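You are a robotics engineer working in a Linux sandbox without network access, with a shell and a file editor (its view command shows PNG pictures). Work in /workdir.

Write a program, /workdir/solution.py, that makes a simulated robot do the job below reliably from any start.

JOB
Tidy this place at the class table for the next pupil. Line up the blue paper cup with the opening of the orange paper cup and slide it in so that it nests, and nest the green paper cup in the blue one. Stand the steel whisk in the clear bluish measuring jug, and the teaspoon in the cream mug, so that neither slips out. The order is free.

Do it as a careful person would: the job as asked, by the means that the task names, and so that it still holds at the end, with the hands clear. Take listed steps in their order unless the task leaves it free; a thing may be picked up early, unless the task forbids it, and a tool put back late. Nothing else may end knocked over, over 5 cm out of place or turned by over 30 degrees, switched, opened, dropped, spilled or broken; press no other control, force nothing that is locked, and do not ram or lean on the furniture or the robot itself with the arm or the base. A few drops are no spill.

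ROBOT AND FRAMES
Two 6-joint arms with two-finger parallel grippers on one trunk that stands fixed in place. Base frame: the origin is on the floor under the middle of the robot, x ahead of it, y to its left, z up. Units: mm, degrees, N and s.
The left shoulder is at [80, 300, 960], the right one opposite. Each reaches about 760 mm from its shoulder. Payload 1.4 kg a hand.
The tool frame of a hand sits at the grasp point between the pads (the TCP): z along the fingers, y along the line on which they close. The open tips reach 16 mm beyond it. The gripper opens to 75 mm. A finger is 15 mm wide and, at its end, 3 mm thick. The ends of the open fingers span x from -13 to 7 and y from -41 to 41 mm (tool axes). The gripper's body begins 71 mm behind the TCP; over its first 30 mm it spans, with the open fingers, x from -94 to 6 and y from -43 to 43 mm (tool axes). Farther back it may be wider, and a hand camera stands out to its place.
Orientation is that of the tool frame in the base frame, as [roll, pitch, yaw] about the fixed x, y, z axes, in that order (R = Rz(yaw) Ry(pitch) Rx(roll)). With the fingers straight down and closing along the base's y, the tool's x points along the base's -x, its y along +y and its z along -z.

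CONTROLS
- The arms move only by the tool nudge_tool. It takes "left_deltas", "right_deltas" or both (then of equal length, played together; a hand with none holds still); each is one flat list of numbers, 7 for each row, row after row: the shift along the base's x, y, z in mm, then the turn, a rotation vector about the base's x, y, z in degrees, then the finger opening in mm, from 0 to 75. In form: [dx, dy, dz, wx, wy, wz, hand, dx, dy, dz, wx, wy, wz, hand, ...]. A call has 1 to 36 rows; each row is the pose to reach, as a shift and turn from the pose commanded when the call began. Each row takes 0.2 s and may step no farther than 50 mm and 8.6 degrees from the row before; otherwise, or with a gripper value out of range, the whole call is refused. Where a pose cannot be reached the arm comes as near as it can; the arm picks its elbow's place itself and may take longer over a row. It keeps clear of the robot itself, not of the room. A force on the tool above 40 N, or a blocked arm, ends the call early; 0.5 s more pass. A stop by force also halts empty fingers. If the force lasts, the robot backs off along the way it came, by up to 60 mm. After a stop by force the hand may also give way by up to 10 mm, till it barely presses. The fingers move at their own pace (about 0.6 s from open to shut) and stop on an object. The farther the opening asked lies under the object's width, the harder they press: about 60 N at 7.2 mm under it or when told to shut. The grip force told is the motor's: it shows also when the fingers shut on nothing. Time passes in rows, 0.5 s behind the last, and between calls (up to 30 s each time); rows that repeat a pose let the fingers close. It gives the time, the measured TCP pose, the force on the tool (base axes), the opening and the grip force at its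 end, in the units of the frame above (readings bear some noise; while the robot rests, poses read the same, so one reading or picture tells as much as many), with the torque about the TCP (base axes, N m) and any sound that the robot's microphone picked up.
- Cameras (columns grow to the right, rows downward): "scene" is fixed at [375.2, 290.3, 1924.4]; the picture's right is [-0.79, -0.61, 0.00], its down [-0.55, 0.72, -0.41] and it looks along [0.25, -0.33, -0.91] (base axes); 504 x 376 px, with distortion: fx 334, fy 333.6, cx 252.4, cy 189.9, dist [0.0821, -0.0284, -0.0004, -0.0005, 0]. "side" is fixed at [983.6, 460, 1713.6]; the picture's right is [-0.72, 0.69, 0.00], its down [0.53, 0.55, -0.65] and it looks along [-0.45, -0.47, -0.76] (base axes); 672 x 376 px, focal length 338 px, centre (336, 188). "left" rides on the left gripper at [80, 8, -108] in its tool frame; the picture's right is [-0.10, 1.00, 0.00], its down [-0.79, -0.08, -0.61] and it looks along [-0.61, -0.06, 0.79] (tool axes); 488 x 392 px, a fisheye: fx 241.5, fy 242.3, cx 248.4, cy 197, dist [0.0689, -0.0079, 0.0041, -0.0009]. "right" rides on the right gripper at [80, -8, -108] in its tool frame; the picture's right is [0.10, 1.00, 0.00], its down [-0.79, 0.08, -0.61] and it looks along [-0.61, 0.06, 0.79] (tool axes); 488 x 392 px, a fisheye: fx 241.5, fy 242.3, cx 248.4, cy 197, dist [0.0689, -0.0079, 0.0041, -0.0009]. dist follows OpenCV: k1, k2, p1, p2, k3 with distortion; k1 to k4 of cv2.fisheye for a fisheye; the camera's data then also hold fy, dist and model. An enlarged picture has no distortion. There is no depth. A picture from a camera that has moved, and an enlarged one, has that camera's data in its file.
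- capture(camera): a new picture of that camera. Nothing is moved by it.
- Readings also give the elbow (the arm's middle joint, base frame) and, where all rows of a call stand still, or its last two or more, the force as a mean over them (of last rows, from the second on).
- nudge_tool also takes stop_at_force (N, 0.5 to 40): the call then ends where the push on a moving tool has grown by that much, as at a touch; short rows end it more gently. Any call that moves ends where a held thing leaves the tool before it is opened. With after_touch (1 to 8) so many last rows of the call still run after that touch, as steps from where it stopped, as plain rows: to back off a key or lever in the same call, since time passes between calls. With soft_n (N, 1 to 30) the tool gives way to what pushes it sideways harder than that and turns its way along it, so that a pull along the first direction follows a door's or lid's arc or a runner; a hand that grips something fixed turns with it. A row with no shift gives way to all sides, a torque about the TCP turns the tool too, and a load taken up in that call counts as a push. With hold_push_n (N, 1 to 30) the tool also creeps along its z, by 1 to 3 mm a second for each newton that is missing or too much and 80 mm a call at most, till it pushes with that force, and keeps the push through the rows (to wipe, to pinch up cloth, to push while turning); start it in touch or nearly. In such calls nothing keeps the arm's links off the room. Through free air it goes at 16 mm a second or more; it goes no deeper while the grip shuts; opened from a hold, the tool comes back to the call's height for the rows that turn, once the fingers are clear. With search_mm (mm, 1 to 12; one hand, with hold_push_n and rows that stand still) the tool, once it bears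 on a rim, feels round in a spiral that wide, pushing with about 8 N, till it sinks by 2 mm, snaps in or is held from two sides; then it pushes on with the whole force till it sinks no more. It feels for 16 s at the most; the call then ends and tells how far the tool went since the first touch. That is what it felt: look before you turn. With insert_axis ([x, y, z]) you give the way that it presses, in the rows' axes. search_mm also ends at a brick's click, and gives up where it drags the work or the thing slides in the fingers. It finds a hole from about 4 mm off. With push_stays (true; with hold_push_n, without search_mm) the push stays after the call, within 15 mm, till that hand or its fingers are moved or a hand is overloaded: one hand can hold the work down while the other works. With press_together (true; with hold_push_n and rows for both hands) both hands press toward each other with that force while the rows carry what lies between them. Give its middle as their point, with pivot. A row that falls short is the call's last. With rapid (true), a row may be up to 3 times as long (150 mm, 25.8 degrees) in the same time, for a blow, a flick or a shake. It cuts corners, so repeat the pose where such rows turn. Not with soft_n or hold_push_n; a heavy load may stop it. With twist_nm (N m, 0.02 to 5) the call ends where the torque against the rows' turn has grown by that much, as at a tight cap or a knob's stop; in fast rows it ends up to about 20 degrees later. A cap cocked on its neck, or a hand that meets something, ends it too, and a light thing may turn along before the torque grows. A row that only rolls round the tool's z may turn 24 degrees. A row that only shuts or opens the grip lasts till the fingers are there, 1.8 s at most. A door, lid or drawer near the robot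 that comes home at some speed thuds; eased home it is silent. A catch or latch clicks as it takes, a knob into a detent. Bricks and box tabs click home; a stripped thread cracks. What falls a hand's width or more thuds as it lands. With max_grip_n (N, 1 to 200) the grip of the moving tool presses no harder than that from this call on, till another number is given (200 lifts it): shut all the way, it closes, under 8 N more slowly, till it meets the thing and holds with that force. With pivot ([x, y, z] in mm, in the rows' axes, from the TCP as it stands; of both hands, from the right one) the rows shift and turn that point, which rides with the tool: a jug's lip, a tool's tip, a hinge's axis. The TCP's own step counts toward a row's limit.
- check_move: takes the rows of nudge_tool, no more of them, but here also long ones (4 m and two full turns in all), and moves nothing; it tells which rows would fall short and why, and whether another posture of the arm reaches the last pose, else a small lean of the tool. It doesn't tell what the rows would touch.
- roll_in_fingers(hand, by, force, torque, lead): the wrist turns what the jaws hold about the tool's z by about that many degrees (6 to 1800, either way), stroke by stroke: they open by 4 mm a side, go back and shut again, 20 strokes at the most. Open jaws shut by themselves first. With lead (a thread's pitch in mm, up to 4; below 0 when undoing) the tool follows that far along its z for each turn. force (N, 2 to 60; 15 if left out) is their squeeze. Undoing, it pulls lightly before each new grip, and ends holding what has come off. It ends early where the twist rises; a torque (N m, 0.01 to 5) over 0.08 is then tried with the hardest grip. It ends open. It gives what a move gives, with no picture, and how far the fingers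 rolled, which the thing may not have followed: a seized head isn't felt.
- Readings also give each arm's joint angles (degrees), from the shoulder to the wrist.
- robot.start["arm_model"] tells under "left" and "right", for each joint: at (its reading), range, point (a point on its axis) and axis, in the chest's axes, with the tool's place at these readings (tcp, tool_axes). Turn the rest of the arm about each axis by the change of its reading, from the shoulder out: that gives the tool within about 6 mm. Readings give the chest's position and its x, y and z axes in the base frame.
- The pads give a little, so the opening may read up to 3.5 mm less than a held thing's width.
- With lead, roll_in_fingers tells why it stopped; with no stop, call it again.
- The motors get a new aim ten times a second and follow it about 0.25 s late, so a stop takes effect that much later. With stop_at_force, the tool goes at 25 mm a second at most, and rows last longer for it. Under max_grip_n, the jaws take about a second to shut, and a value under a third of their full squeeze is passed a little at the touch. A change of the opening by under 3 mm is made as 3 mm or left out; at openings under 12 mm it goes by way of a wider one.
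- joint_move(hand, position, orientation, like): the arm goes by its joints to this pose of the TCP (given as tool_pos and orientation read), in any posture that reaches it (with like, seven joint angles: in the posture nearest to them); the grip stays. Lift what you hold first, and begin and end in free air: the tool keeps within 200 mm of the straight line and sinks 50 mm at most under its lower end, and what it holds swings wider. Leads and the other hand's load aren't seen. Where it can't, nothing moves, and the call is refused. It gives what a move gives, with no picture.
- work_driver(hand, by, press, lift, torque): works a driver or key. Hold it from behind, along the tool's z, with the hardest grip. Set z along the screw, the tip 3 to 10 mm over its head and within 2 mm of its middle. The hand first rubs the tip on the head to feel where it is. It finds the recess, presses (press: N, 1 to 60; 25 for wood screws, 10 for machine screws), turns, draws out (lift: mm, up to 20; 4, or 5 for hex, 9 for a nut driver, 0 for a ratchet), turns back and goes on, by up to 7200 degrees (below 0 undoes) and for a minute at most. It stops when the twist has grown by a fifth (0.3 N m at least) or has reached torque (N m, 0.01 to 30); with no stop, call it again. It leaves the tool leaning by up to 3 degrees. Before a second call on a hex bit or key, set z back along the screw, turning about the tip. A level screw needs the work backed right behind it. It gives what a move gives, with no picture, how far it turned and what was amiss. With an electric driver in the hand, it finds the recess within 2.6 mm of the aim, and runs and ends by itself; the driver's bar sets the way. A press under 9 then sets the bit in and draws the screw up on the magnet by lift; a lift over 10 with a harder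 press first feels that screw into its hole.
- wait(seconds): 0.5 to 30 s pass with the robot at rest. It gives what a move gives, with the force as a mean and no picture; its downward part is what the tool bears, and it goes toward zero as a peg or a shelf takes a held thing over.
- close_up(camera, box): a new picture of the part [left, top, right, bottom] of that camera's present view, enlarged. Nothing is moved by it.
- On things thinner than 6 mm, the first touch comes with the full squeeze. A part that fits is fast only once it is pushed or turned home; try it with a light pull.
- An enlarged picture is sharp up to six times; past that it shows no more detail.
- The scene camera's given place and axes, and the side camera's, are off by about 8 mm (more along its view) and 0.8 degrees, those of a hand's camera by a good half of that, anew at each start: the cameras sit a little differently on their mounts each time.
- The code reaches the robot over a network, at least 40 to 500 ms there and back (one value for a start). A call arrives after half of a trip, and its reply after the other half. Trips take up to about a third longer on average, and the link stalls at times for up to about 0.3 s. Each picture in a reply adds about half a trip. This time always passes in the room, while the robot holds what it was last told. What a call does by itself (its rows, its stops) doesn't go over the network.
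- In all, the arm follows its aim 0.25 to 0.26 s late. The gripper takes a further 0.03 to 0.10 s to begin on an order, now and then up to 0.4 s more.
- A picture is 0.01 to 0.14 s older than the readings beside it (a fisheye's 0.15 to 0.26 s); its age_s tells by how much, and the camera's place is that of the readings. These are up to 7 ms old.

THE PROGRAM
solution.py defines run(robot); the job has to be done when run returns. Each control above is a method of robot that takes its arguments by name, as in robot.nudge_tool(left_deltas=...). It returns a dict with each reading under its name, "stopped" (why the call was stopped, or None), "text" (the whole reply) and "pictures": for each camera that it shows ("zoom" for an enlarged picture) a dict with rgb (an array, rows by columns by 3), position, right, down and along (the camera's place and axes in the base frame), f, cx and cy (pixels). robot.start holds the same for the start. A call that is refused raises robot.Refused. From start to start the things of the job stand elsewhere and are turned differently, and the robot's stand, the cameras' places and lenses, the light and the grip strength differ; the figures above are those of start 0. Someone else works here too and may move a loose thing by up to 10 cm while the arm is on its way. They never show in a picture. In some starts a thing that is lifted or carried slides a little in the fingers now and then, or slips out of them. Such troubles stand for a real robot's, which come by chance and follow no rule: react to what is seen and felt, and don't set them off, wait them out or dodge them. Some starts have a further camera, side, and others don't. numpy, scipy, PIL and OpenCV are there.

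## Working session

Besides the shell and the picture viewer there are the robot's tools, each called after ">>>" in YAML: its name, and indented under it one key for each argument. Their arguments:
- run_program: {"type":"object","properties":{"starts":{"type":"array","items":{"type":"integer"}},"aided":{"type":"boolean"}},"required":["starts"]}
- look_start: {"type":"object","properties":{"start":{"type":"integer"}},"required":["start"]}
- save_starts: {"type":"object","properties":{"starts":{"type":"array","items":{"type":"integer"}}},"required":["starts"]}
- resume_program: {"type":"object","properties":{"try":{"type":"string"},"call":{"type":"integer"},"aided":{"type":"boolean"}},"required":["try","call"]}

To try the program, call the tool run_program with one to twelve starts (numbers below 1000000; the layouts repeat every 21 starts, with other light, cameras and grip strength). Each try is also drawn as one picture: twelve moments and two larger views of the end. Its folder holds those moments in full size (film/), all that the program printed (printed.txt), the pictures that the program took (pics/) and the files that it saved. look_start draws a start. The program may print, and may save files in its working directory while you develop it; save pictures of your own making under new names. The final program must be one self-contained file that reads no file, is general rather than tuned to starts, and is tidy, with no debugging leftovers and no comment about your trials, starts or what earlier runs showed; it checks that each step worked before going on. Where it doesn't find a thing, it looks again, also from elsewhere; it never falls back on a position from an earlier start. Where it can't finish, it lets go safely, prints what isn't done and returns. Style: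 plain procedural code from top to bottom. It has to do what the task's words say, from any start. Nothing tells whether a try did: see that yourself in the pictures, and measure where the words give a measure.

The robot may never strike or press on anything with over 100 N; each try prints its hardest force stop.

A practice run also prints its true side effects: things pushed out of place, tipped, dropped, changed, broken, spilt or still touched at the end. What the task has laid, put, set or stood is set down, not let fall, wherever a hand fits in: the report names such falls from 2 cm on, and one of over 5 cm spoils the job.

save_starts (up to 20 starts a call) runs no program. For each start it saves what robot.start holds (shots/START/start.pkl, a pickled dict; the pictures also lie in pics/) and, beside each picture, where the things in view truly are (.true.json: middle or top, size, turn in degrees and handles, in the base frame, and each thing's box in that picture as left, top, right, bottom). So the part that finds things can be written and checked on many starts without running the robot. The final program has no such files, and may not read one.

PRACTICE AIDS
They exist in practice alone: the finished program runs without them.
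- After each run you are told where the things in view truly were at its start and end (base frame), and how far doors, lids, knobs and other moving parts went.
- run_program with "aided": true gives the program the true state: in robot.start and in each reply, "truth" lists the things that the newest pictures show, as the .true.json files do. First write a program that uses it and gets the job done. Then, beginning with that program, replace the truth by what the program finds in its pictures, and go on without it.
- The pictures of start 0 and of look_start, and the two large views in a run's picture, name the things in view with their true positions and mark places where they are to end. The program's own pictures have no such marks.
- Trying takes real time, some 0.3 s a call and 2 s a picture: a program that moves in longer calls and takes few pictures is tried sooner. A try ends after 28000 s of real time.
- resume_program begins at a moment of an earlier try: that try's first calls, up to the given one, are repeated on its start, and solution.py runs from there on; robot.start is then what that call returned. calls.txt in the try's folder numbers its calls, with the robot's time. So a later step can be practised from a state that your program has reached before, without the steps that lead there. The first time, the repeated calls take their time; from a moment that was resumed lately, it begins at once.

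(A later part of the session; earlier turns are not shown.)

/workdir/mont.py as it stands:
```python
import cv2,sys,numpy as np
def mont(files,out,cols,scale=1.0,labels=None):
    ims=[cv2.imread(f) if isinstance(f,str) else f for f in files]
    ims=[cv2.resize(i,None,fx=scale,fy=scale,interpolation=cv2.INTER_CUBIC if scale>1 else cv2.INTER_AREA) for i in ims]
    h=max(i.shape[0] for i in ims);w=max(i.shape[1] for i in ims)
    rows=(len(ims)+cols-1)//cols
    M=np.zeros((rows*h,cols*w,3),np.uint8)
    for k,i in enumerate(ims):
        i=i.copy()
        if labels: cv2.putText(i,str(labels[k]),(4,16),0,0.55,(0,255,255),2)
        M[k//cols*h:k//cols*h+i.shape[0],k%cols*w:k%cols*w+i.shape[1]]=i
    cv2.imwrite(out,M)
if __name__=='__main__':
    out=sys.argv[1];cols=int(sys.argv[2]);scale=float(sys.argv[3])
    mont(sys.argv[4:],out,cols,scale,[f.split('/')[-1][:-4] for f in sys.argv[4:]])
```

View /workdir/v/a.png

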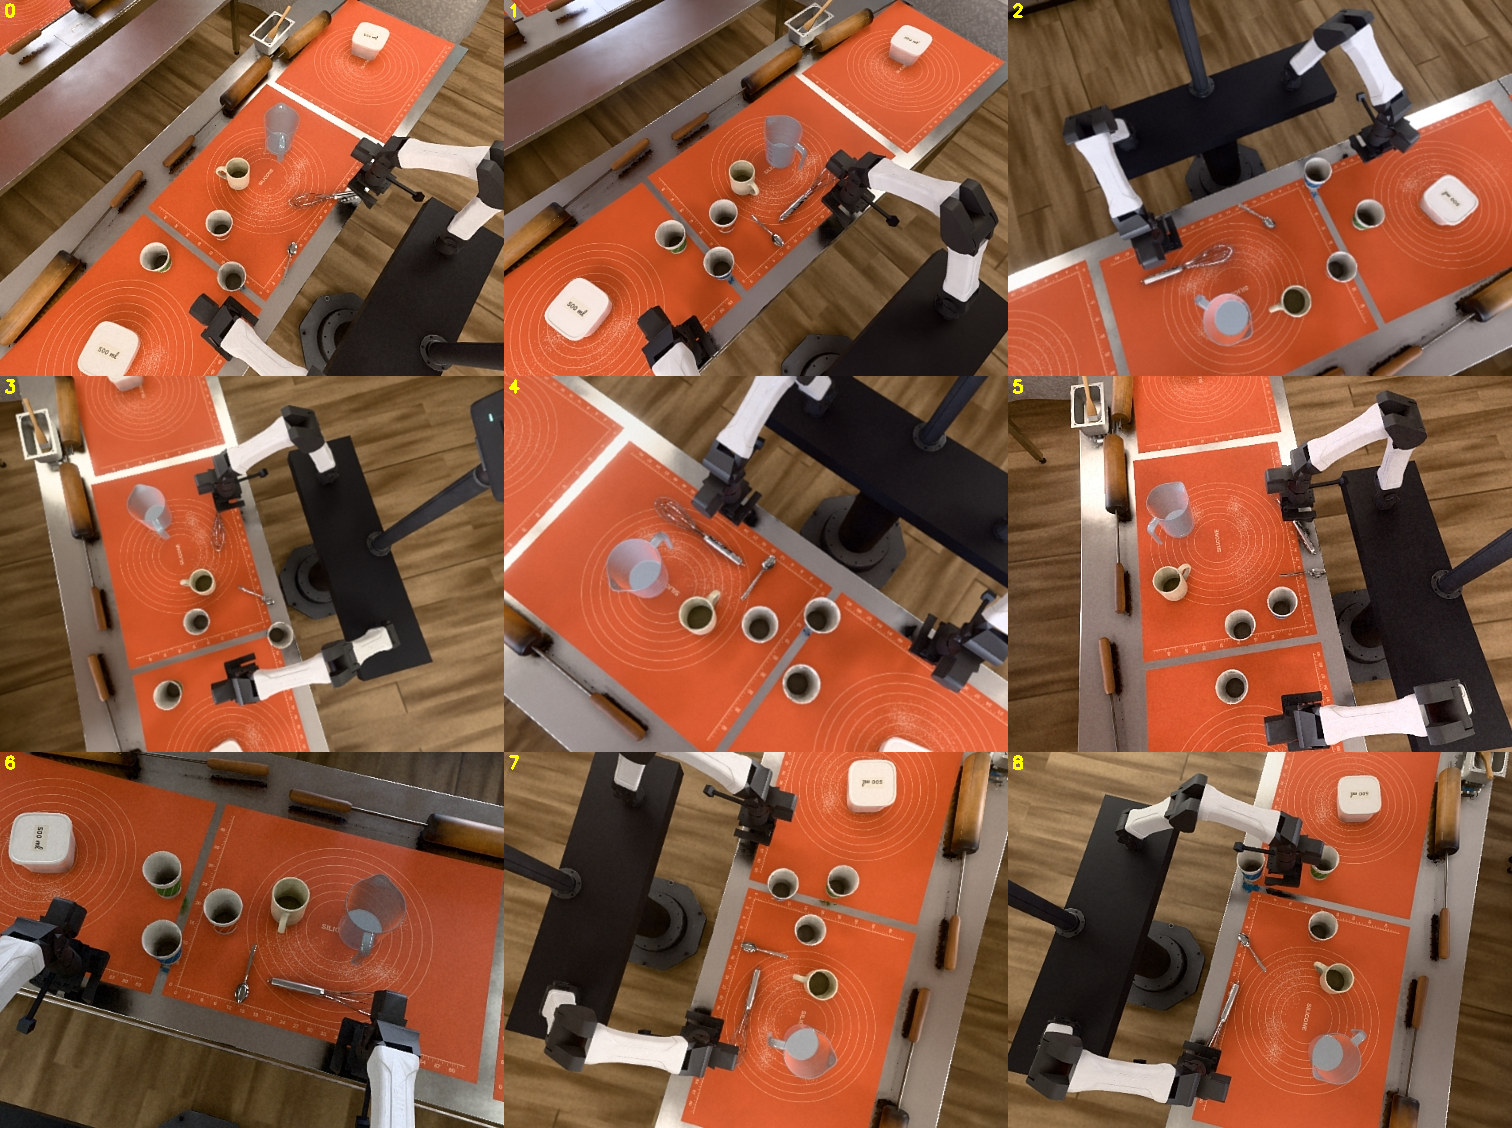

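View /workdir/v/b.png

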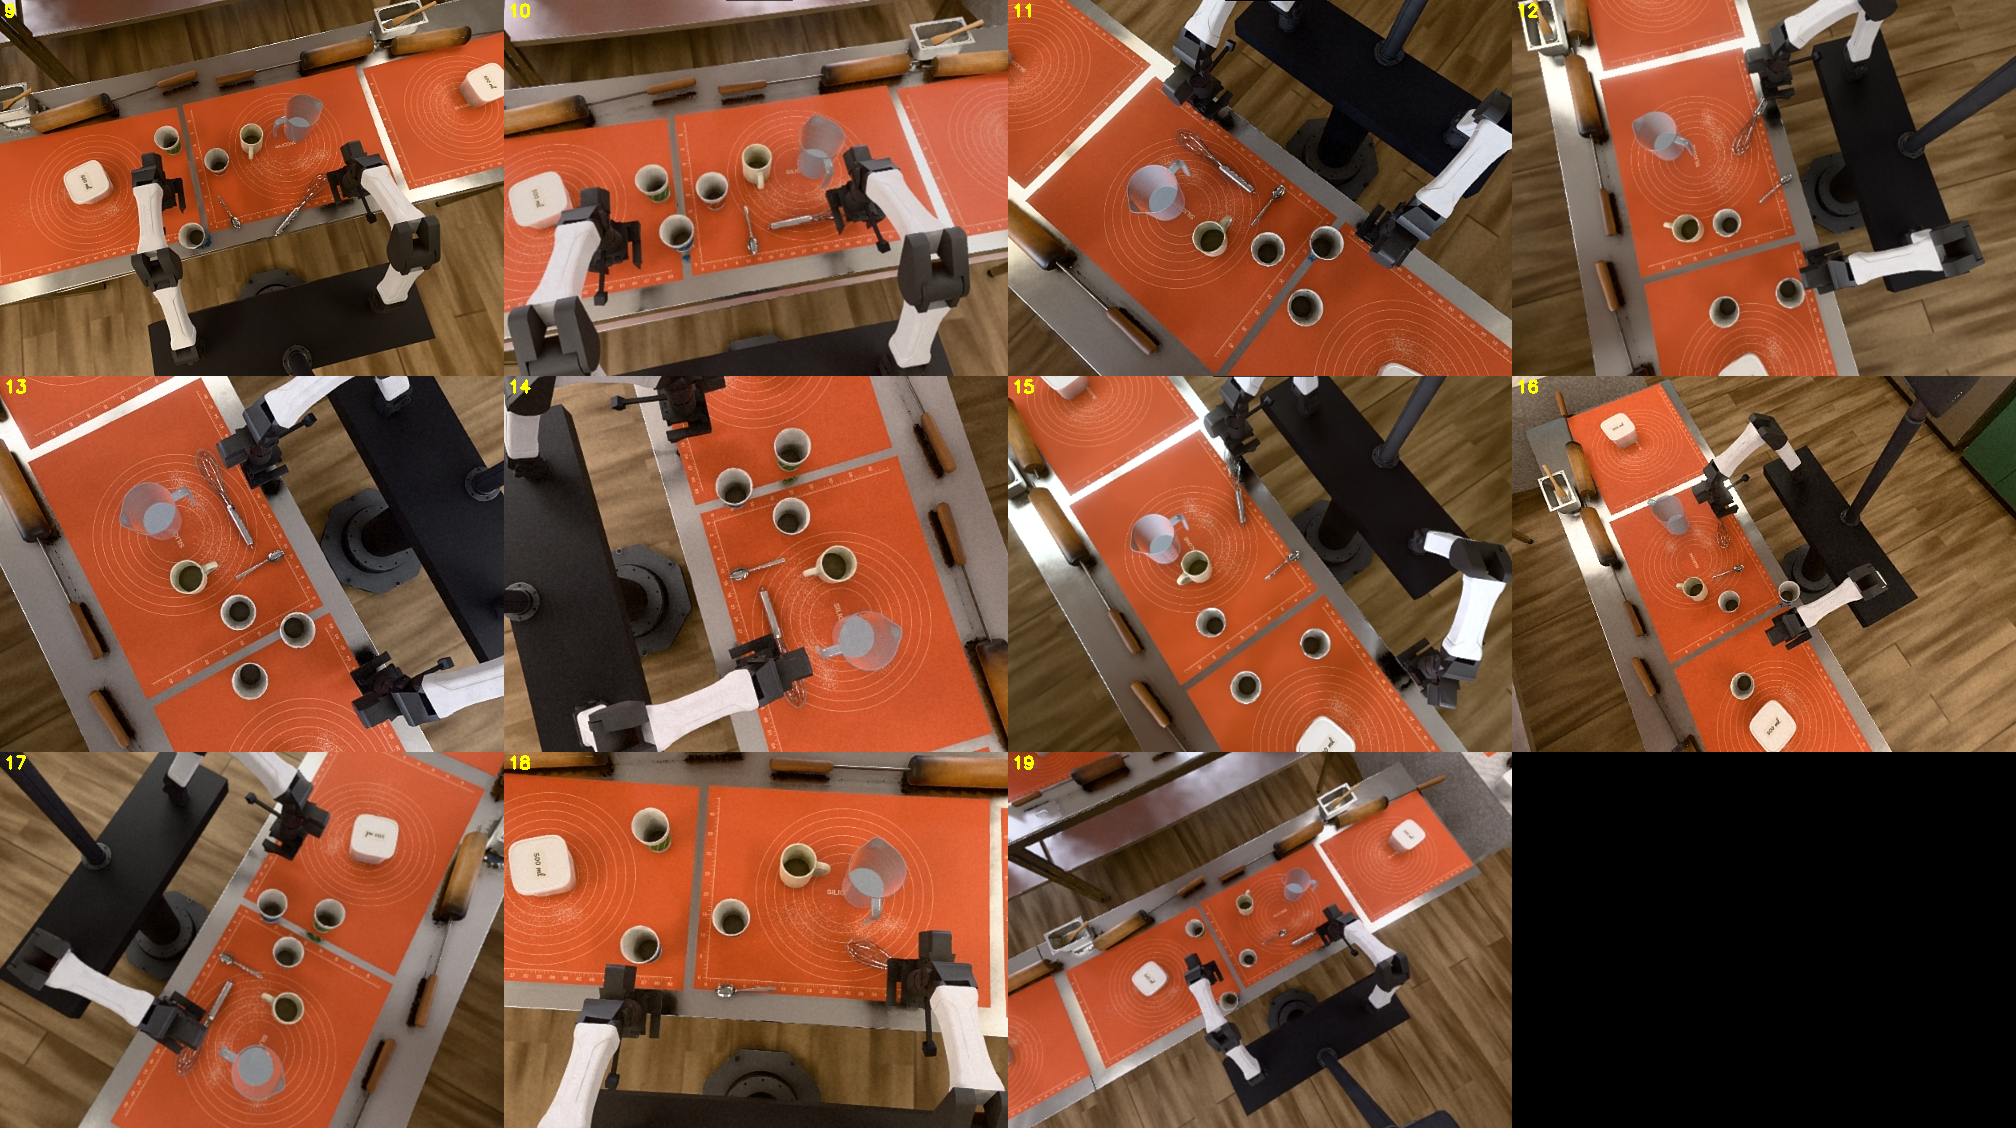

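```bash
cd /workdir; python3 -c "
from mont import *
mont([f'shots/{s}/pics/000_side.png' for s in range(12)],'v/a.png',3,1.0,list(range(12)))
import cv2
i=cv2.imread('shots/1/pics/000_side.png')
cv2.imwrite('v/b.png',cv2.resize(i,None,fx=2.5,fy=2.5,interpolation=cv2.INTER_CUBIC))
"
```

```text
(no output)
```

View /workdir/v/a.png

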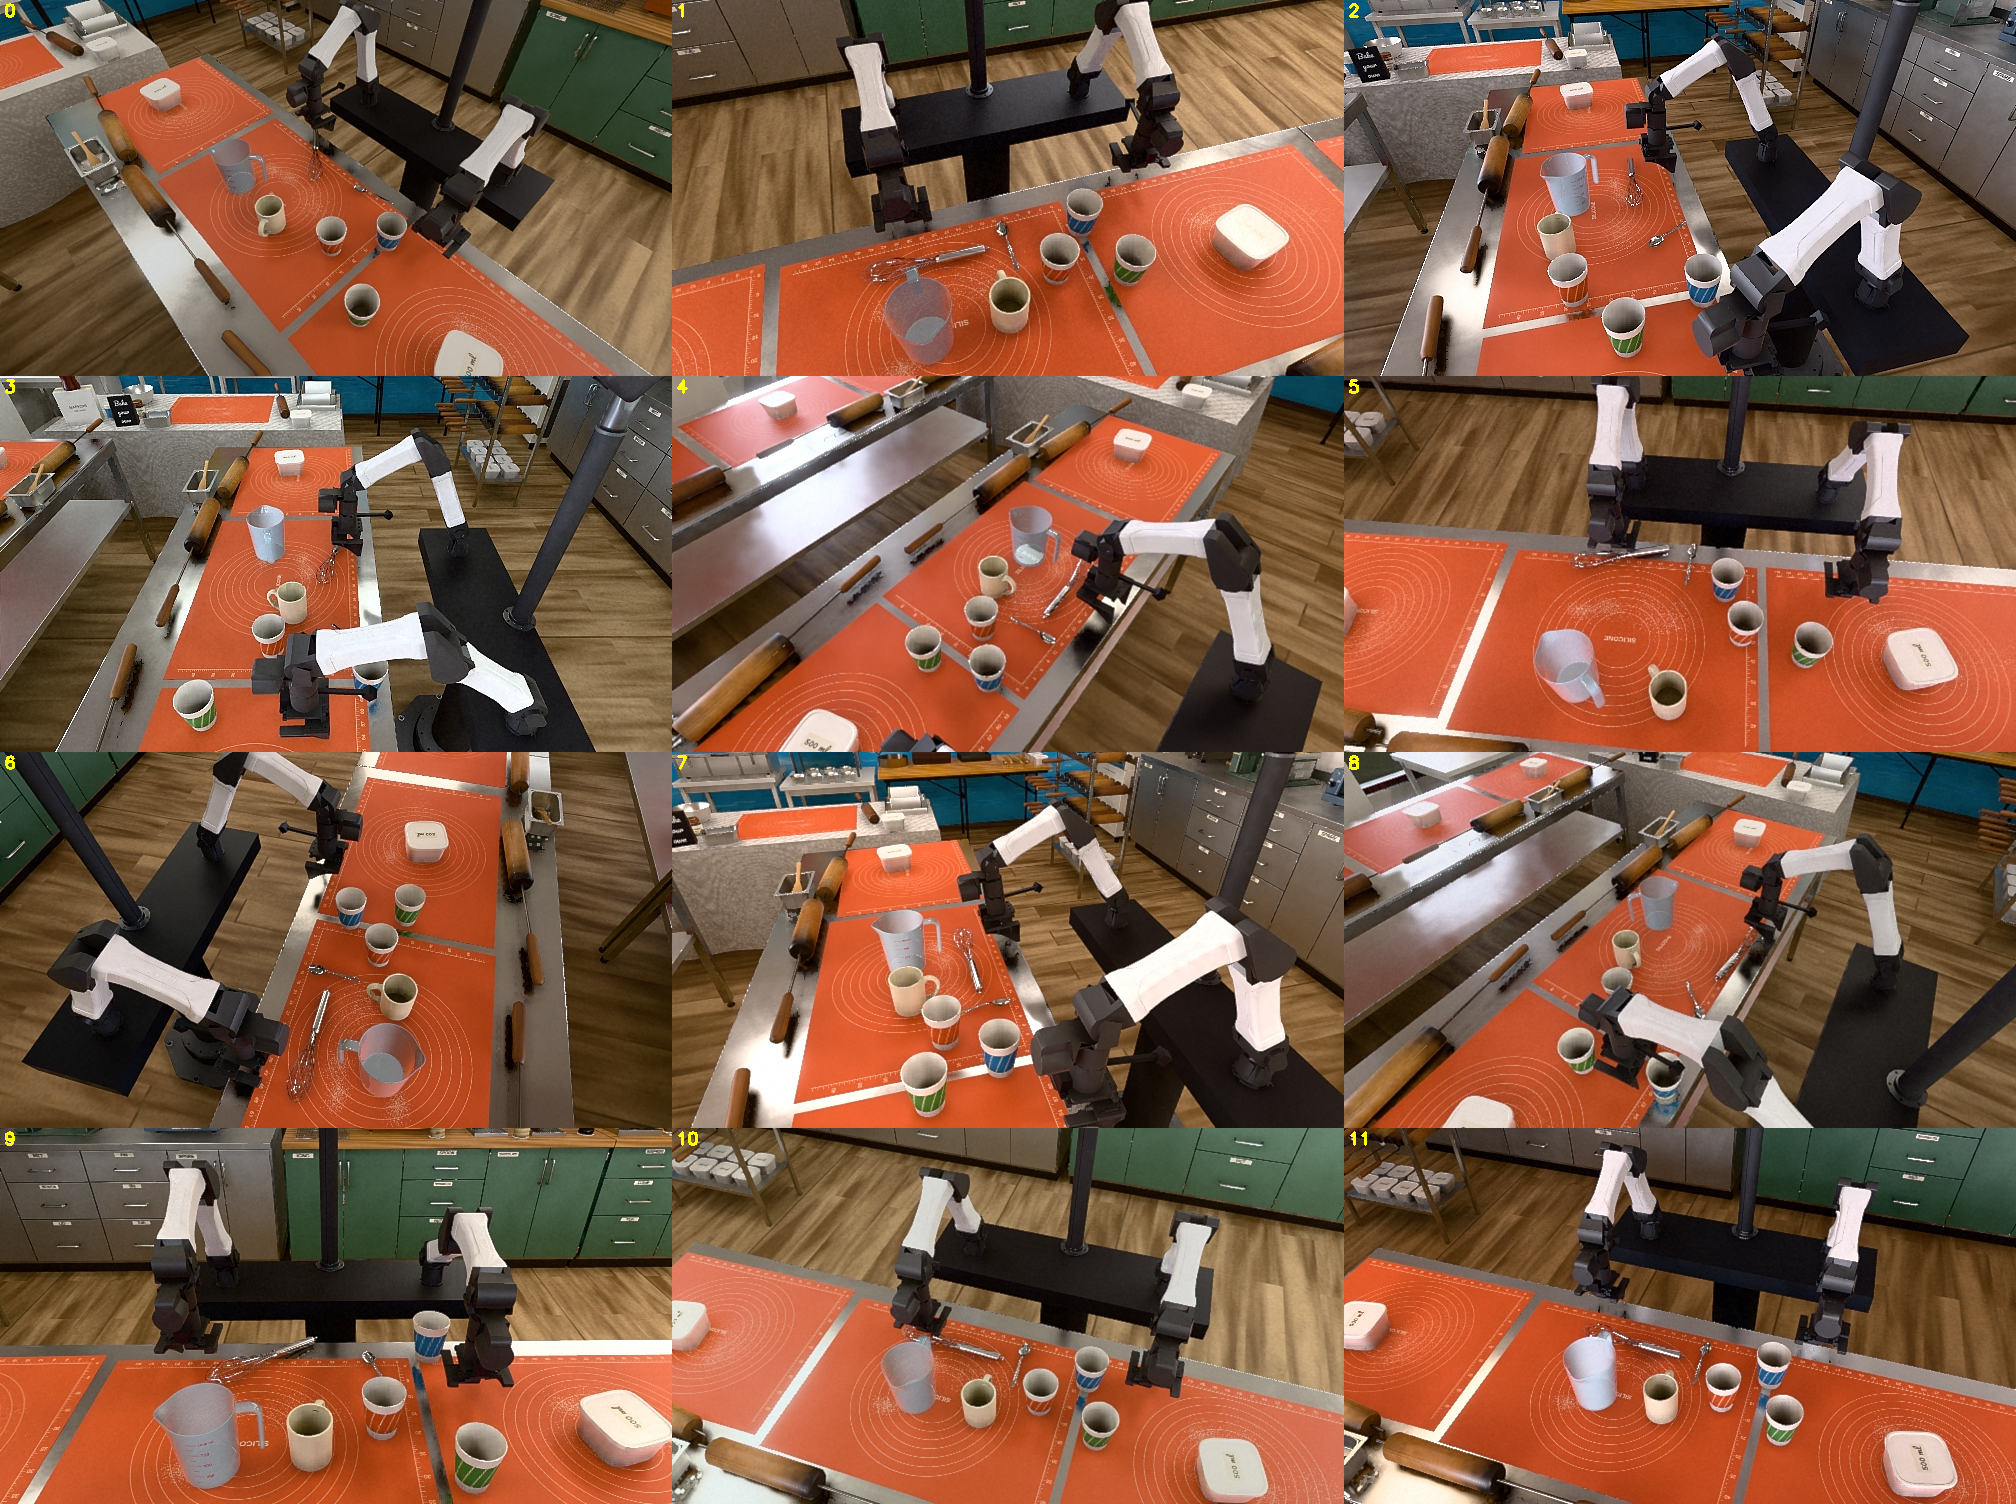

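```bash
cd /workdir; mkdir -p src; cat > src/base0.py <<'E'
import numpy as np, cv2, pickle, time
from scipy.spatial.transform import Rotation as Rot

def unit(v):
    v=np.asarray(v,float); return v/np.linalg.norm(v)
def rotm(v): return Rot.from_rotvec(np.radians(v)).as_matrix()
def rotv(R): return np.degrees(Rot.from_matrix(R).as_rotvec())
def pose_of(r,hand):
    return np.array(r[hand+'_tool_pos'],float), Rot.from_euler('xyz',r[hand+'_orientation'],degrees=True).as_matrix()
def tool_R(az,pitch,roll=0):
    """fingers point along azimuth az, pitch degrees below level"""
    a,p=np.radians(az),np.radians(pitch)
    z=np.array([np.cos(a)*np.cos(p),np.sin(a)*np.cos(p),-np.sin(p)])
    y=np.array([-np.sin(a),np.cos(a),0]); x=np.cross(y,z)
    return np.column_stack([x,y,z])@rotm([0,0,roll])
ST={}
LOG=[]
def note(r,tag=''):
    ST['r']=r
    LOG.append((tag,r))
    return r
def move(robot,hand,p,R,grip,step=40,rstep=7,hold=0,tag='',**kw):
    p0,R0=pose_of(ST['r'],hand)
    d=np.asarray(p,float)-p0; w=rotv(R@R0.T)
    n=int(max(1,np.ceil(np.linalg.norm(d)/step),np.ceil(np.linalg.norm(w)/rstep)))
    rows=[list(d*k/n)+list(w*k/n)+[grip] for k in range(1,n+1)]
    rows+=[rows[-1]]*hold
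    r=note(robot.nudge_tool(**{hand+'_deltas':[float(v) for row in rows for v in row]},**kw),tag)
    p1,R1=pose_of(r,hand)
    print(tag,hand,'t',r['time_s'],'err',np.round(p1-p,1),np.round(rotv(R1@R.T),1),'F',r[hand+'_ft_force'],'w',r[hand+'_grip_width'],r['stopped'],list(r['pictures']))
    return r
def dump():
    pickle.dump(LOG,open('log.pkl','wb'))
E
cat > src/exp1.py <<'E'
def run(robot):
    note(robot.start,'start')
    t=time.time()
    r=move(robot,'left',[397,300,1000],tool_R(0,80),75,tag='up')
    print(r['text']); print(time.time()-t)
    move(robot,'right',[397,-300,1000],tool_R(0,80),75,tag='up')
    for hand,s in (('left',1),('right',-1)):
        move(robot,hand,[330,s*500,1100],tool_R(s*40,60),75,tag='park')
    t=time.time()
    r=note(robot.capture(camera='scene'),'scene'); print(r['text'],time.time()-t)
    r=note(robot.close_up(camera='scene',box=[140,100,340,290]),'zoom'); print(r['text'],time.time()-t)
    print({k:v for k,v in r['pictures']['zoom'].items() if k!='rgb'},r['pictures']['zoom']['rgb'].shape)
    r=note(robot.close_up(camera='scene',box=[200,190,284,253]),'zoom6')
    print({k:v for k,v in r['pictures']['zoom'].items() if k!='rgb'},r['pictures']['zoom']['rgb'].shape)
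    # view of the hand
    for k,(az,pit,roll) in enumerate([(0,30,0),(-40,30,0),(0,30,90),(0,30,-90)]):
        move(robot,'left',[560,200,1080],tool_R(az,pit,roll),75 if k<2 else 30,tag='view%d'%k,rstep=8)
        move(robot,'left',[560,200,1080],tool_R(az,pit,roll),75 if k<2 else 30,tag='view%db'%k)
        note(robot.capture(camera='left'),'left%d'%k)
        for cam in ('side','scene'):
            c=robot.start['pictures'][cam]
            p,R=pose_of(ST['r'],'left'); q=p-R[:,2]*90-c['position']
            u=c['cx']+c['f']*q@c['right']/(q@c['along']); v=c['cy']+c['f']*q@c['down']/(q@c['along'])
            h=190*c['f']/np.linalg.norm(q)
            note(robot.close_up(camera=cam,box=[int(u-h),int(v-h),int(u+h),int(v+h)]),cam+'%d'%k)
    r=note(robot.close_up(camera='left',box=[150,100,350,300]),'zoomleft')
    print({k:v for k,v in r['pictures']['zoom'].items() if k!='rgb'},r['pictures']['zoom']['rgb'].shape)
    print(robot.check_move(left_deltas=[300,0,0,0,0,0,30])['text'])
    dump()
E
cat src/base0.py src/exp1.py > solution.py
```

```text
(no output)
```

>>> run_program:
  starts: [1]
  aided: true

```text
start 1: the program crashed; ended at 7 s after 7 calls; force stops 0; side effects: none; picture: runs/002_start1/film.png
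truly, at the start (base frame, mm): paper cup middle [549.0, 99.0, 902.0], turned -180.0 degrees; paper cup middle [652.0, 0.0, 902.0], turned 175.0 degrees; paper cup middle [700.0, 150.0, 902.0], turned 180.0 degrees; whisk middle [550.0, -270.0, 877.0], turned -89.0 degrees; measuring jug middle [705.0, -301.0, 924.0], turned -179.0 degrees; teaspoon middle [551.0, -81.0, 858.0], turned -180.0 degrees; mug middle [702.0, -130.0, 899.0], turned 180.0 degrees; baking mat middle [705.0, -255.0, 851.0], its own corners [[455.0, 85.0, 851.0], [455.0, -595.0, 851.0], [955.0, -595.0, 851.0], [955.0, 85.0, 851.0]], 100% lying open; baking mat middle [700.0, 453.0, 851.0], its own corners [[450.0, 798.0, 851.0], [450.0, 108.0, 851.0], [950.0, 108.0, 851.0], [950.0, 798.0, 851.0]], 100% lying open; lidded tub middle [710.0, 440.0, 884.0], turned -164.0 degrees; lidded tub lid middle [710.0, 440.0, 916.0], turned -164.0 degrees; sealed glove box middle [520.0, -430.0, 512.0], turned -85.0 degrees
truly, at the end (base frame, mm): paper cup middle [549.0, 99.0, 902.0], turned -180.0 degrees; paper cup middle [652.0, 0.0, 902.0], turned 175.0 degrees; paper cup middle [700.0, 150.0, 902.0], turned 180.0 degrees; whisk middle [550.0, -270.0, 877.0], turned -89.0 degrees; measuring jug middle [705.0, -301.0, 924.0], turned -179.0 degrees; teaspoon middle [551.0, -81.0, 858.0], turned -180.0 degrees; mug middle [702.0, -130.0, 899.0], turned 180.0 degrees; lidded tub lid middle [710.0, 440.0, 916.0], turned -164.0 degrees; lidded tub middle [710.0, 440.0, 884.0], turned -164.0 degrees
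0.3  0.8 -0.3] F [-0.2, -0.5, -1.9] w 74.9 None []
time_s: 1.2
left_tool_pos: [397.0, 298.5, 993.9]
left_orientation: [-179.7, 9.2, 179.8]
left_ft_force: [-0.2, -0.5, -1.9]
left_wrist_torque: [0.0, -0.04, -0.03]
left_grip_width: 74.9
left_gripper_force: 0.1
left_joint angles: [0.1, 15.6, 0.0, 82.8, 72.5, 89.7, -0.1]
left_elbow: [151.0, 299.9, 1213.9]
right_tool_pos: [398.1, -300.3, 885.1]
right_orientation: [-179.7, 0.4, -179.6]
right_ft_force: [1.0, -0.6, 0.0]
right_wrist_torque: [0.01, -0.02, -0.04]
right_grip_width: 74.9
right_gripper_force: 0.1
right_joint angles: [0.2, 26.6, 0.0, 93.3, 59.7, 90.3, -0.2]
right_elbow: [198.1, -300.3, 1196.0]
left joints allow a turn about the tool's z of: [120.0, -120.0]
chest position: [0.2, 0.2, 960.0]
chest axes: [[1.0, 0.0, 0.0], [0.0, 1.0, 0.0], [0.0, 0.0, 1.0]]
2.344050884246826
up right t 2.5 err [-1.2  0.1 -5.5] [-0.3  0.8  0.1] F [-2.5, 0.7, -4.4] w 74.9 None []
park left t 4.6 err [-0.2  0.4  1.7] [0.7 0.4 0.2] F [-0.3, -0.8, -1.4] w 74.9 None []
park right t 6.6 err [ 1.3 -0.9  2.6] [-0.2 -0.4  0.2] F [-3.2, 3.2, -5.5] w 74.9 None []
taken 2.5634775161743164
1.99 times; it has an f, cx and cy of its own 3.8315541744232178
{'position': array([ 298.3,  195.7, 1894.2]), 'right': array([-0.6826, -0.7308,  0.    ]), 'down': array([-0.6558,  0.6125, -0.4413]), 'along': array([ 0.3225, -0.3012, -0.8974]), 'f': 698.1, 'cx': 276.0, 'cy': 178.1, 'age_s': 0.089} (376, 504, 3)
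{'position': array([ 298.3,  195.7, 1894.2]), 'right': array([-0.6826, -0.7308,  0.    ]), 'down': array([-0.6558,  0.6125, -0.4413]), 'along': array([ 0.3225, -0.3012, -0.8974]), 'f': 2096.9, 'cx': 313.9, 'cy': -0.6, 'age_s': 0.106} (376, 504, 3)
Traceback (most recent call last):
  File "solution.py", line 50, in run
    move(robot,'left',[560,200,1080],tool_R(az,pit,roll),75 if k<2 else 30,tag='view%d'%k,rstep=8)
    ~~~~^^^^^^^^^^^^^^^^^^^^^^^^^^^^^^^^^^^^^^^^^^^^^^^^^^^^^^^^^^^^^^^^^^^^^^^^^^^^^^^^^^^^^^^^^^
  File "solution.py", line 23, in move
    p0,R0=pose_of(ST['r'],hand)
          ~~~~~~~^^^^^^^^^^^^^^
  File "solution.py", line 9, in pose_of
    return np.array(r[hand+'_tool_pos'],float), Rot.from_euler('xyz',r[hand+'_orientation'],degrees=True).as_matrix()
                    ~^^^^^^^^^^^^^^^^^^
KeyError: 'left_tool_pos'
```

```bash
cd /workdir; sed -i "s/    ST\['r'\]=r/    if 'left_tool_pos' in r: ST['r']=r/" src/base0.py; cat src/base0.py src/exp1.py > solution.py; ls -R runs/002_start1 | head -40; cat runs/002_start1/calls.txt
```

```text
runs/002_start1:
calls.txt
film
film.png
pics
printed.txt
solution.py

runs/002_start1/film:
00_0s.png
01_0s.png
02_7s.png
03_7s.png
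04_7s.png
05_7s.png
06_7s.png
07_7s.png
08_7s.png
09_7s.png
10_7s.png
11_7s.png

runs/002_start1/pics:
000_left.json
000_left.png
000_right.json
000_right.png
000_scene.json
000_scene.png
000_side.json
000_side.png
006_scene.json
006_scene.png
007_zoom.json
007_zoom.png
008_zoom.json
008_zoom.png
1 1.2 s nudge_tool
2 2.5 s nudge_tool
3 4.6 s nudge_tool
4 6.6 s nudge_tool
5 6.8 s capture
6 7.0 s close_up
7 7.3 s close_up
```

>>> run_program:
  starts: [1]
  aided: true

```text
start 1: the program crashed; ended at 12 s after 12 calls; force stops 0; side effects: none; picture: runs/003_start1/film.png
truly, at the start (base frame, mm): paper cup middle [549.0, 99.0, 902.0], turned -180.0 degrees; paper cup middle [652.0, 0.0, 902.0], turned 175.0 degrees; paper cup middle [700.0, 150.0, 902.0], turned 180.0 degrees; whisk middle [550.0, -270.0, 877.0], turned -89.0 degrees; measuring jug middle [705.0, -301.0, 924.0], turned -179.0 degrees; teaspoon middle [551.0, -81.0, 858.0], turned -180.0 degrees; mug middle [702.0, -130.0, 899.0], turned 180.0 degrees; baking mat middle [705.0, -255.0, 851.0], its own corners [[455.0, 85.0, 851.0], [455.0, -595.0, 851.0], [955.0, -595.0, 851.0], [955.0, 85.0, 851.0]], 100% lying open; baking mat middle [700.0, 453.0, 851.0], its own corners [[450.0, 798.0, 851.0], [450.0, 108.0, 851.0], [950.0, 108.0, 851.0], [950.0, 798.0, 851.0]], 100% lying open; lidded tub middle [710.0, 440.0, 884.0], turned -164.0 degrees; lidded tub lid middle [710.0, 440.0, 916.0], turned -164.0 degrees; sealed glove box middle [520.0, -430.0, 512.0], turned -85.0 degrees
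truly, at the end (base frame, mm): paper cup middle [549.0, 99.0, 902.0], turned -180.0 degrees; paper cup middle [652.0, 0.0, 902.0], turned 175.0 degrees; paper cup middle [700.0, 150.0, 902.0], turned 180.0 degrees; whisk middle [550.0, -270.0, 877.0], turned -89.0 degrees; measuring jug middle [705.0, -301.0, 924.0], turned -179.0 degrees; teaspoon middle [551.0, -81.0, 858.0], turned -180.0 degrees; mug middle [702.0, -130.0, 899.0], turned 180.0 degrees; lidded tub lid middle [710.0, 440.0, 916.0], turned -164.0 degrees; lidded tub middle [710.0, 440.0, 884.0], turned -164.0 degrees; baking mat middle [700.0, 453.0, 851.0], its own corners [[450.0, 798.0, 851.0], [450.0, 108.0, 851.0], [950.0, 108.0, 851.0], [950.0, 798.0, 851.0]], 100% lying open
1.2
left_tool_pos: [397.0, 298.5, 993.9]
left_orientation: [-179.7, 9.2, 179.8]
left_ft_force: [-0.2, -0.5, -1.9]
left_wrist_torque: [0.0, -0.04, -0.03]
left_grip_width: 74.9
left_gripper_force: 0.1
left_joint angles: [0.1, 15.6, 0.0, 82.8, 72.5, 89.7, -0.1]
left_elbow: [151.0, 299.9, 1213.9]
right_tool_pos: [398.1, -300.3, 885.1]
right_orientation: [-179.7, 0.4, -179.6]
right_ft_force: [1.0, -0.6, 0.0]
right_wrist_torque: [0.01, -0.02, -0.04]
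right_grip_width: 74.9
right_gripper_force: 0.1
right_joint angles: [0.2, 26.6, 0.0, 93.3, 59.7, 90.3, -0.2]
right_elbow: [198.1, -300.3, 1196.0]
left joints allow a turn about the tool's z of: [120.0, -120.0]
chest position: [0.2, 0.2, 960.0]
chest axes: [[1.0, 0.0, 0.0], [0.0, 1.0, 0.0], [0.0, 0.0, 1.0]]
2.4773337841033936
up right t 2.5 err [-1.2  0.1 -5.5] [-0.3  0.8  0.1] F [-2.5, 0.7, -4.4] w 74.9 None []
park left t 4.6 err [-0.2  0.4  1.7] [0.7 0.4 0.2] F [-0.3, -0.8, -1.4] w 74.9 None []
park right t 6.6 err [ 1.3 -0.9  2.6] [-0.2 -0.4  0.2] F [-3.2, 3.2, -5.5] w 74.9 None []
taken 2.3072054386138916
1.99 times; it has an f, cx and cy of its own 3.627572536468506
{'position': array([ 298.3,  195.7, 1894.2]), 'right': array([-0.6826, -0.7308,  0.    ]), 'down': array([-0.6558,  0.6125, -0.4413]), 'along': array([ 0.3225, -0.3012, -0.8974]), 'f': 698.1, 'cx': 276.0, 'cy': 178.1, 'age_s': 0.099} (376, 504, 3)
{'position': array([ 298.3,  195.7, 1894.2]), 'right': array([-0.6826, -0.7308,  0.    ]), 'down': array([-0.6558,  0.6125, -0.4413]), 'along': array([ 0.3225, -0.3012, -0.8974]), 'f': 2096.9, 'cx': 313.9, 'cy': -0.6, 'age_s': 0.106} (376, 504, 3)
view0 left t 10.0 err [-2.2  2.8  3.3] [-0.8 -0.2  0.1] F [1.7, 0.2, 1.6] w 74.9 None []
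view0b left t 10.9 err [ 0.7  0.6 -1. ] [-0.3  0.1 -0.2] F [-5.3, 2.4, -2.5] w 74.9 None []
Traceback (most recent call last):
  File "solution.py", line 58, in run
    note(robot.close_up(camera=cam,box=[int(u-h),int(v-h),int(u+h),int(v+h)]),cam+'%d'%k)
         ~~~~~~~~~~~~~~^^^^^^^^^^^^^^^^^^^^^^^^^^^^^^^^^^^^^^^^^^^^^^^^^^^^^^
Refused: 378 is not a number from 0 to 376
```

```bash
cd /workdir; cat >> src/base0.py <<'E'
def zoom_at(robot,cam,c,P,half,tag):
    q=np.asarray(P,float)-c['position']
    u=c['cx']+c['f']*q@c['right']/(q@c['along']); v=c['cy']+c['f']*q@c['down']/(q@c['along'])
    h=half*c['f']/np.linalg.norm(q); H,W=c['rgb'].shape[:2]
    box=[int(np.clip(u-h,0,W-10)),int(np.clip(v-h,0,H-10)),int(np.clip(u+h,10,W)),int(np.clip(v+h,10,H))]
    return note(robot.close_up(camera=cam,box=box),tag)
E
python3 - <<'E'
s=open('src/exp1.py').read()
a=s.index("            c=robot.start"); b=s.index("    r=note(robot.close_up(camera='left'")
s=s[:a]+"""            p,R=pose_of(ST['r'],'left')
            zoom_at(robot,cam,robot.start['pictures'][cam],p-R[:,2]*90,190,cam+'%d'%k)
"""+s[b:]
s=s.replace("print(r['text']); print(time.time()-t)","")
open('src/exp1.py','w').write(s)
E
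cat src/base0.py src/exp1.py > solution.py
```

```text
(no output)
```

>>> run_program:
  starts: [9]
  aided: true

```text
start 9: the program ran to its end; ended at 31 s after 29 calls; force stops 0; side effects: none; picture: runs/004_start9/film.png
truly, at the start (base frame, mm): paper cup middle [397.0, 231.0, 901.0], turned -85.0 degrees; paper cup middle [622.0, 102.0, 902.0], turned 65.0 degrees; paper cup middle [740.0, 249.0, 902.0], turned 9.0 degrees; whisk middle [422.0, -147.0, 877.0], turned -55.0 degrees; measuring jug middle [701.0, -197.0, 924.0], turned 99.0 degrees; teaspoon middle [458.0, 107.0, 858.0], turned -160.0 degrees; mug middle [668.0, -28.0, 899.0], turned 165.0 degrees; lidded tub middle [660.0, 540.0, 884.0], turned -164.0 degrees; lidded tub lid middle [660.0, 540.0, 916.0], turned -164.0 degrees; baking mat middle [655.0, -155.0, 851.0], its own corners [[405.0, 185.0, 851.0], [405.0, -495.0, 851.0], [905.0, -495.0, 851.0], [905.0, 185.0, 851.0]], 100% lying open; baking mat middle [650.0, 553.0, 851.0], its own corners [[400.0, 898.0, 851.0], [400.0, 208.0, 851.0], [900.0, 208.0, 851.0], [900.0, 898.0, 851.0]], 100% lying open
truly, at the end (base frame, mm): paper cup middle [397.0, 231.0, 901.0], turned -85.0 degrees; paper cup middle [622.0, 102.0, 902.0], turned 65.0 degrees; paper cup middle [740.0, 249.0, 902.0], turned 9.0 degrees; whisk middle [422.0, -147.0, 877.0], turned -55.0 degrees; measuring jug middle [701.0, -197.0, 924.0], turned 99.0 degrees; teaspoon middle [458.0, 107.0, 858.0], turned -160.0 degrees; mug middle [668.0, -28.0, 899.0], turned 165.0 degrees; lidded tub lid middle [660.0, 540.0, 916.0], turned -164.0 degrees; lidded tub middle [660.0, 540.0, 884.0], turned -164.0 degrees; baking mat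 middle [655.0, -155.0, 851.0], its own corners [[405.0, 185.0, 851.0], [405.0, -495.0, 851.0], [905.0, -495.0, 851.0], [905.0, 185.0, 851.0]], 100% lying open; baking mat middle [650.0, 553.0, 851.0], its own corners [[400.0, 898.0, 851.0], [400.0, 208.0, 851.0], [900.0, 208.0, 851.0], [900.0, 898.0, 851.0]], 100% lying open
up left t 1.6 err [ 2.2 -0.4 -1.8] [-0.2  0.5 -0.1] F [7.2, -0.3, 2.7] w 75.2 None []
up right t 3.0 err [-1.9 -1.3 -5. ] [-0.1  0.7  0.1] F [-2.3, 0.1, -2.3] w 75.2 None []
park left t 5.5 err [-1.6  0.5 -1.1] [ 0.3  0.6 -0.4] F [-0.5, -1.3, -2.0] w 75.2 None []
park right t 7.9 err [0.5 2.6 1.8] [-0.2  0.2  0.5] F [2.4, -1.0, 1.4] w 75.2 None []
taken 1.4056882858276367
1.99 times; it has an f, cx and cy of its own 2.6827778816223145
{'position': array([ 249.4,   62.3, 1959. ]), 'right': array([-0.2322, -0.9727,  0.    ]), 'down': array([-0.9425,  0.225 , -0.2471]), 'along': array([ 0.2404, -0.0574, -0.969 ]), 'f': 641.9, 'cx': 275.9, 'cy': 178.1, 'age_s': 0.038} (376, 504, 3)
{'position': array([ 249.4,   62.3, 1959. ]), 'right': array([-0.2322, -0.9727,  0.    ]), 'down': array([-0.9425,  0.225 , -0.2471]), 'along': array([ 0.2404, -0.0574, -0.969 ]), 'f': 1929.0, 'cx': 313.9, 'cy': -0.6, 'age_s': 0.05} (376, 504, 3)
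view0 left t 12.2 err [-1.1  2.3  5.3] [-1.1 -0.8  0.7] F [-6.3, 2.5, -3.2] w 75.2 None []
view0b left t 13.3 err [ 0.4  0.1 -0.9] [-0.  -0.1 -0.1] F [-3.2, 2.1, -2.7] w 75.2 None []
view1 left t 17.0 err [-0.4 -3.3  2.1] [ 0.2 -0.7 -0.1] F [2.2, -1.3, 1.4] w 75.2 None []
view1b left t 18.0 err [ 0.3  0.5 -1. ] [ 0.3  0.1 -0. ] F [-6.0, -0.1, -3.6] w 75.2 None []
view2 left t 22.3 err [ 2.7  0.8 -7.1] [-0.2  1.1  0.4] F [1.7, -0.6, 0.8] w 30.0 None []
view2b left t 23.3 err [0.1 1.  0.9] [0.2 0.1 0. ] F [4.6, -1.6, 1.7] w 30.0 None []
view3 left t 26.9 err [-0.9 -2.3  1.3] [-122.1    0.3   70.8] F [3.0, -1.4, 0.9] w 30.0 None []
view3b left t 27.9 err [-0.8 -3.5  1.1] [-122.1    0.4   70.8] F [2.4, -0.3, -0.6] w 30.0 None []
{'position': array([ 493.7,  255.2, 1184.1]), 'right': array([ 0.3564, -0.7007,  0.6181]), 'down': array([-0.8103, -0.5611, -0.169 ]), 'along': array([ 0.4653, -0.4406, -0.7677]), 'f': 533.3, 'cx': 239.4, 'cy': 235.8, 'age_s': 0.204} (488, 488, 3)
left hand would fall short: row 1 (row 1: joint 6 at its end (1 is at the shoulder); short by 251.0 mm and 1.0 degrees; no clear posture reaches the last pose from here)
```

```bash
cd /workdir; ls runs/004_start9 runs/004_start9/pics | tr '\n' ' '; python3 mont.py v/a.png 4 1.0 $(ls runs/004_start9/pics/*.png | grep -v 000_ | head -16)
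```

```text
runs/004_start9: calls.txt film film.png log.pkl pics printed.txt solution.py  runs/004_start9/pics: 000_left.json 000_left.png 000_right.json 000_right.png 000_scene.json 000_scene.png 000_side.json 000_side.png 006_scene.json 006_scene.png 007_zoom.json 007_zoom.png 008_zoom.json 008_zoom.png 011_left.json 011_left.png 013_zoom.json 013_zoom.png 014_zoom.json 014_zoom.png 017_left.json 017_left.png 018_zoom.json 018_zoom.png 020_zoom.json 020_zoom.png 023_left.json 023_left.png 024_zoom.json 024_zoom.png 026_zoom.json 026_zoom.png 029_left.json 029_left.png 030_zoom.json 030_zoom.png 031_zoom.json 031_zoom.png 033_zoom.json 033_zoom.png 
```

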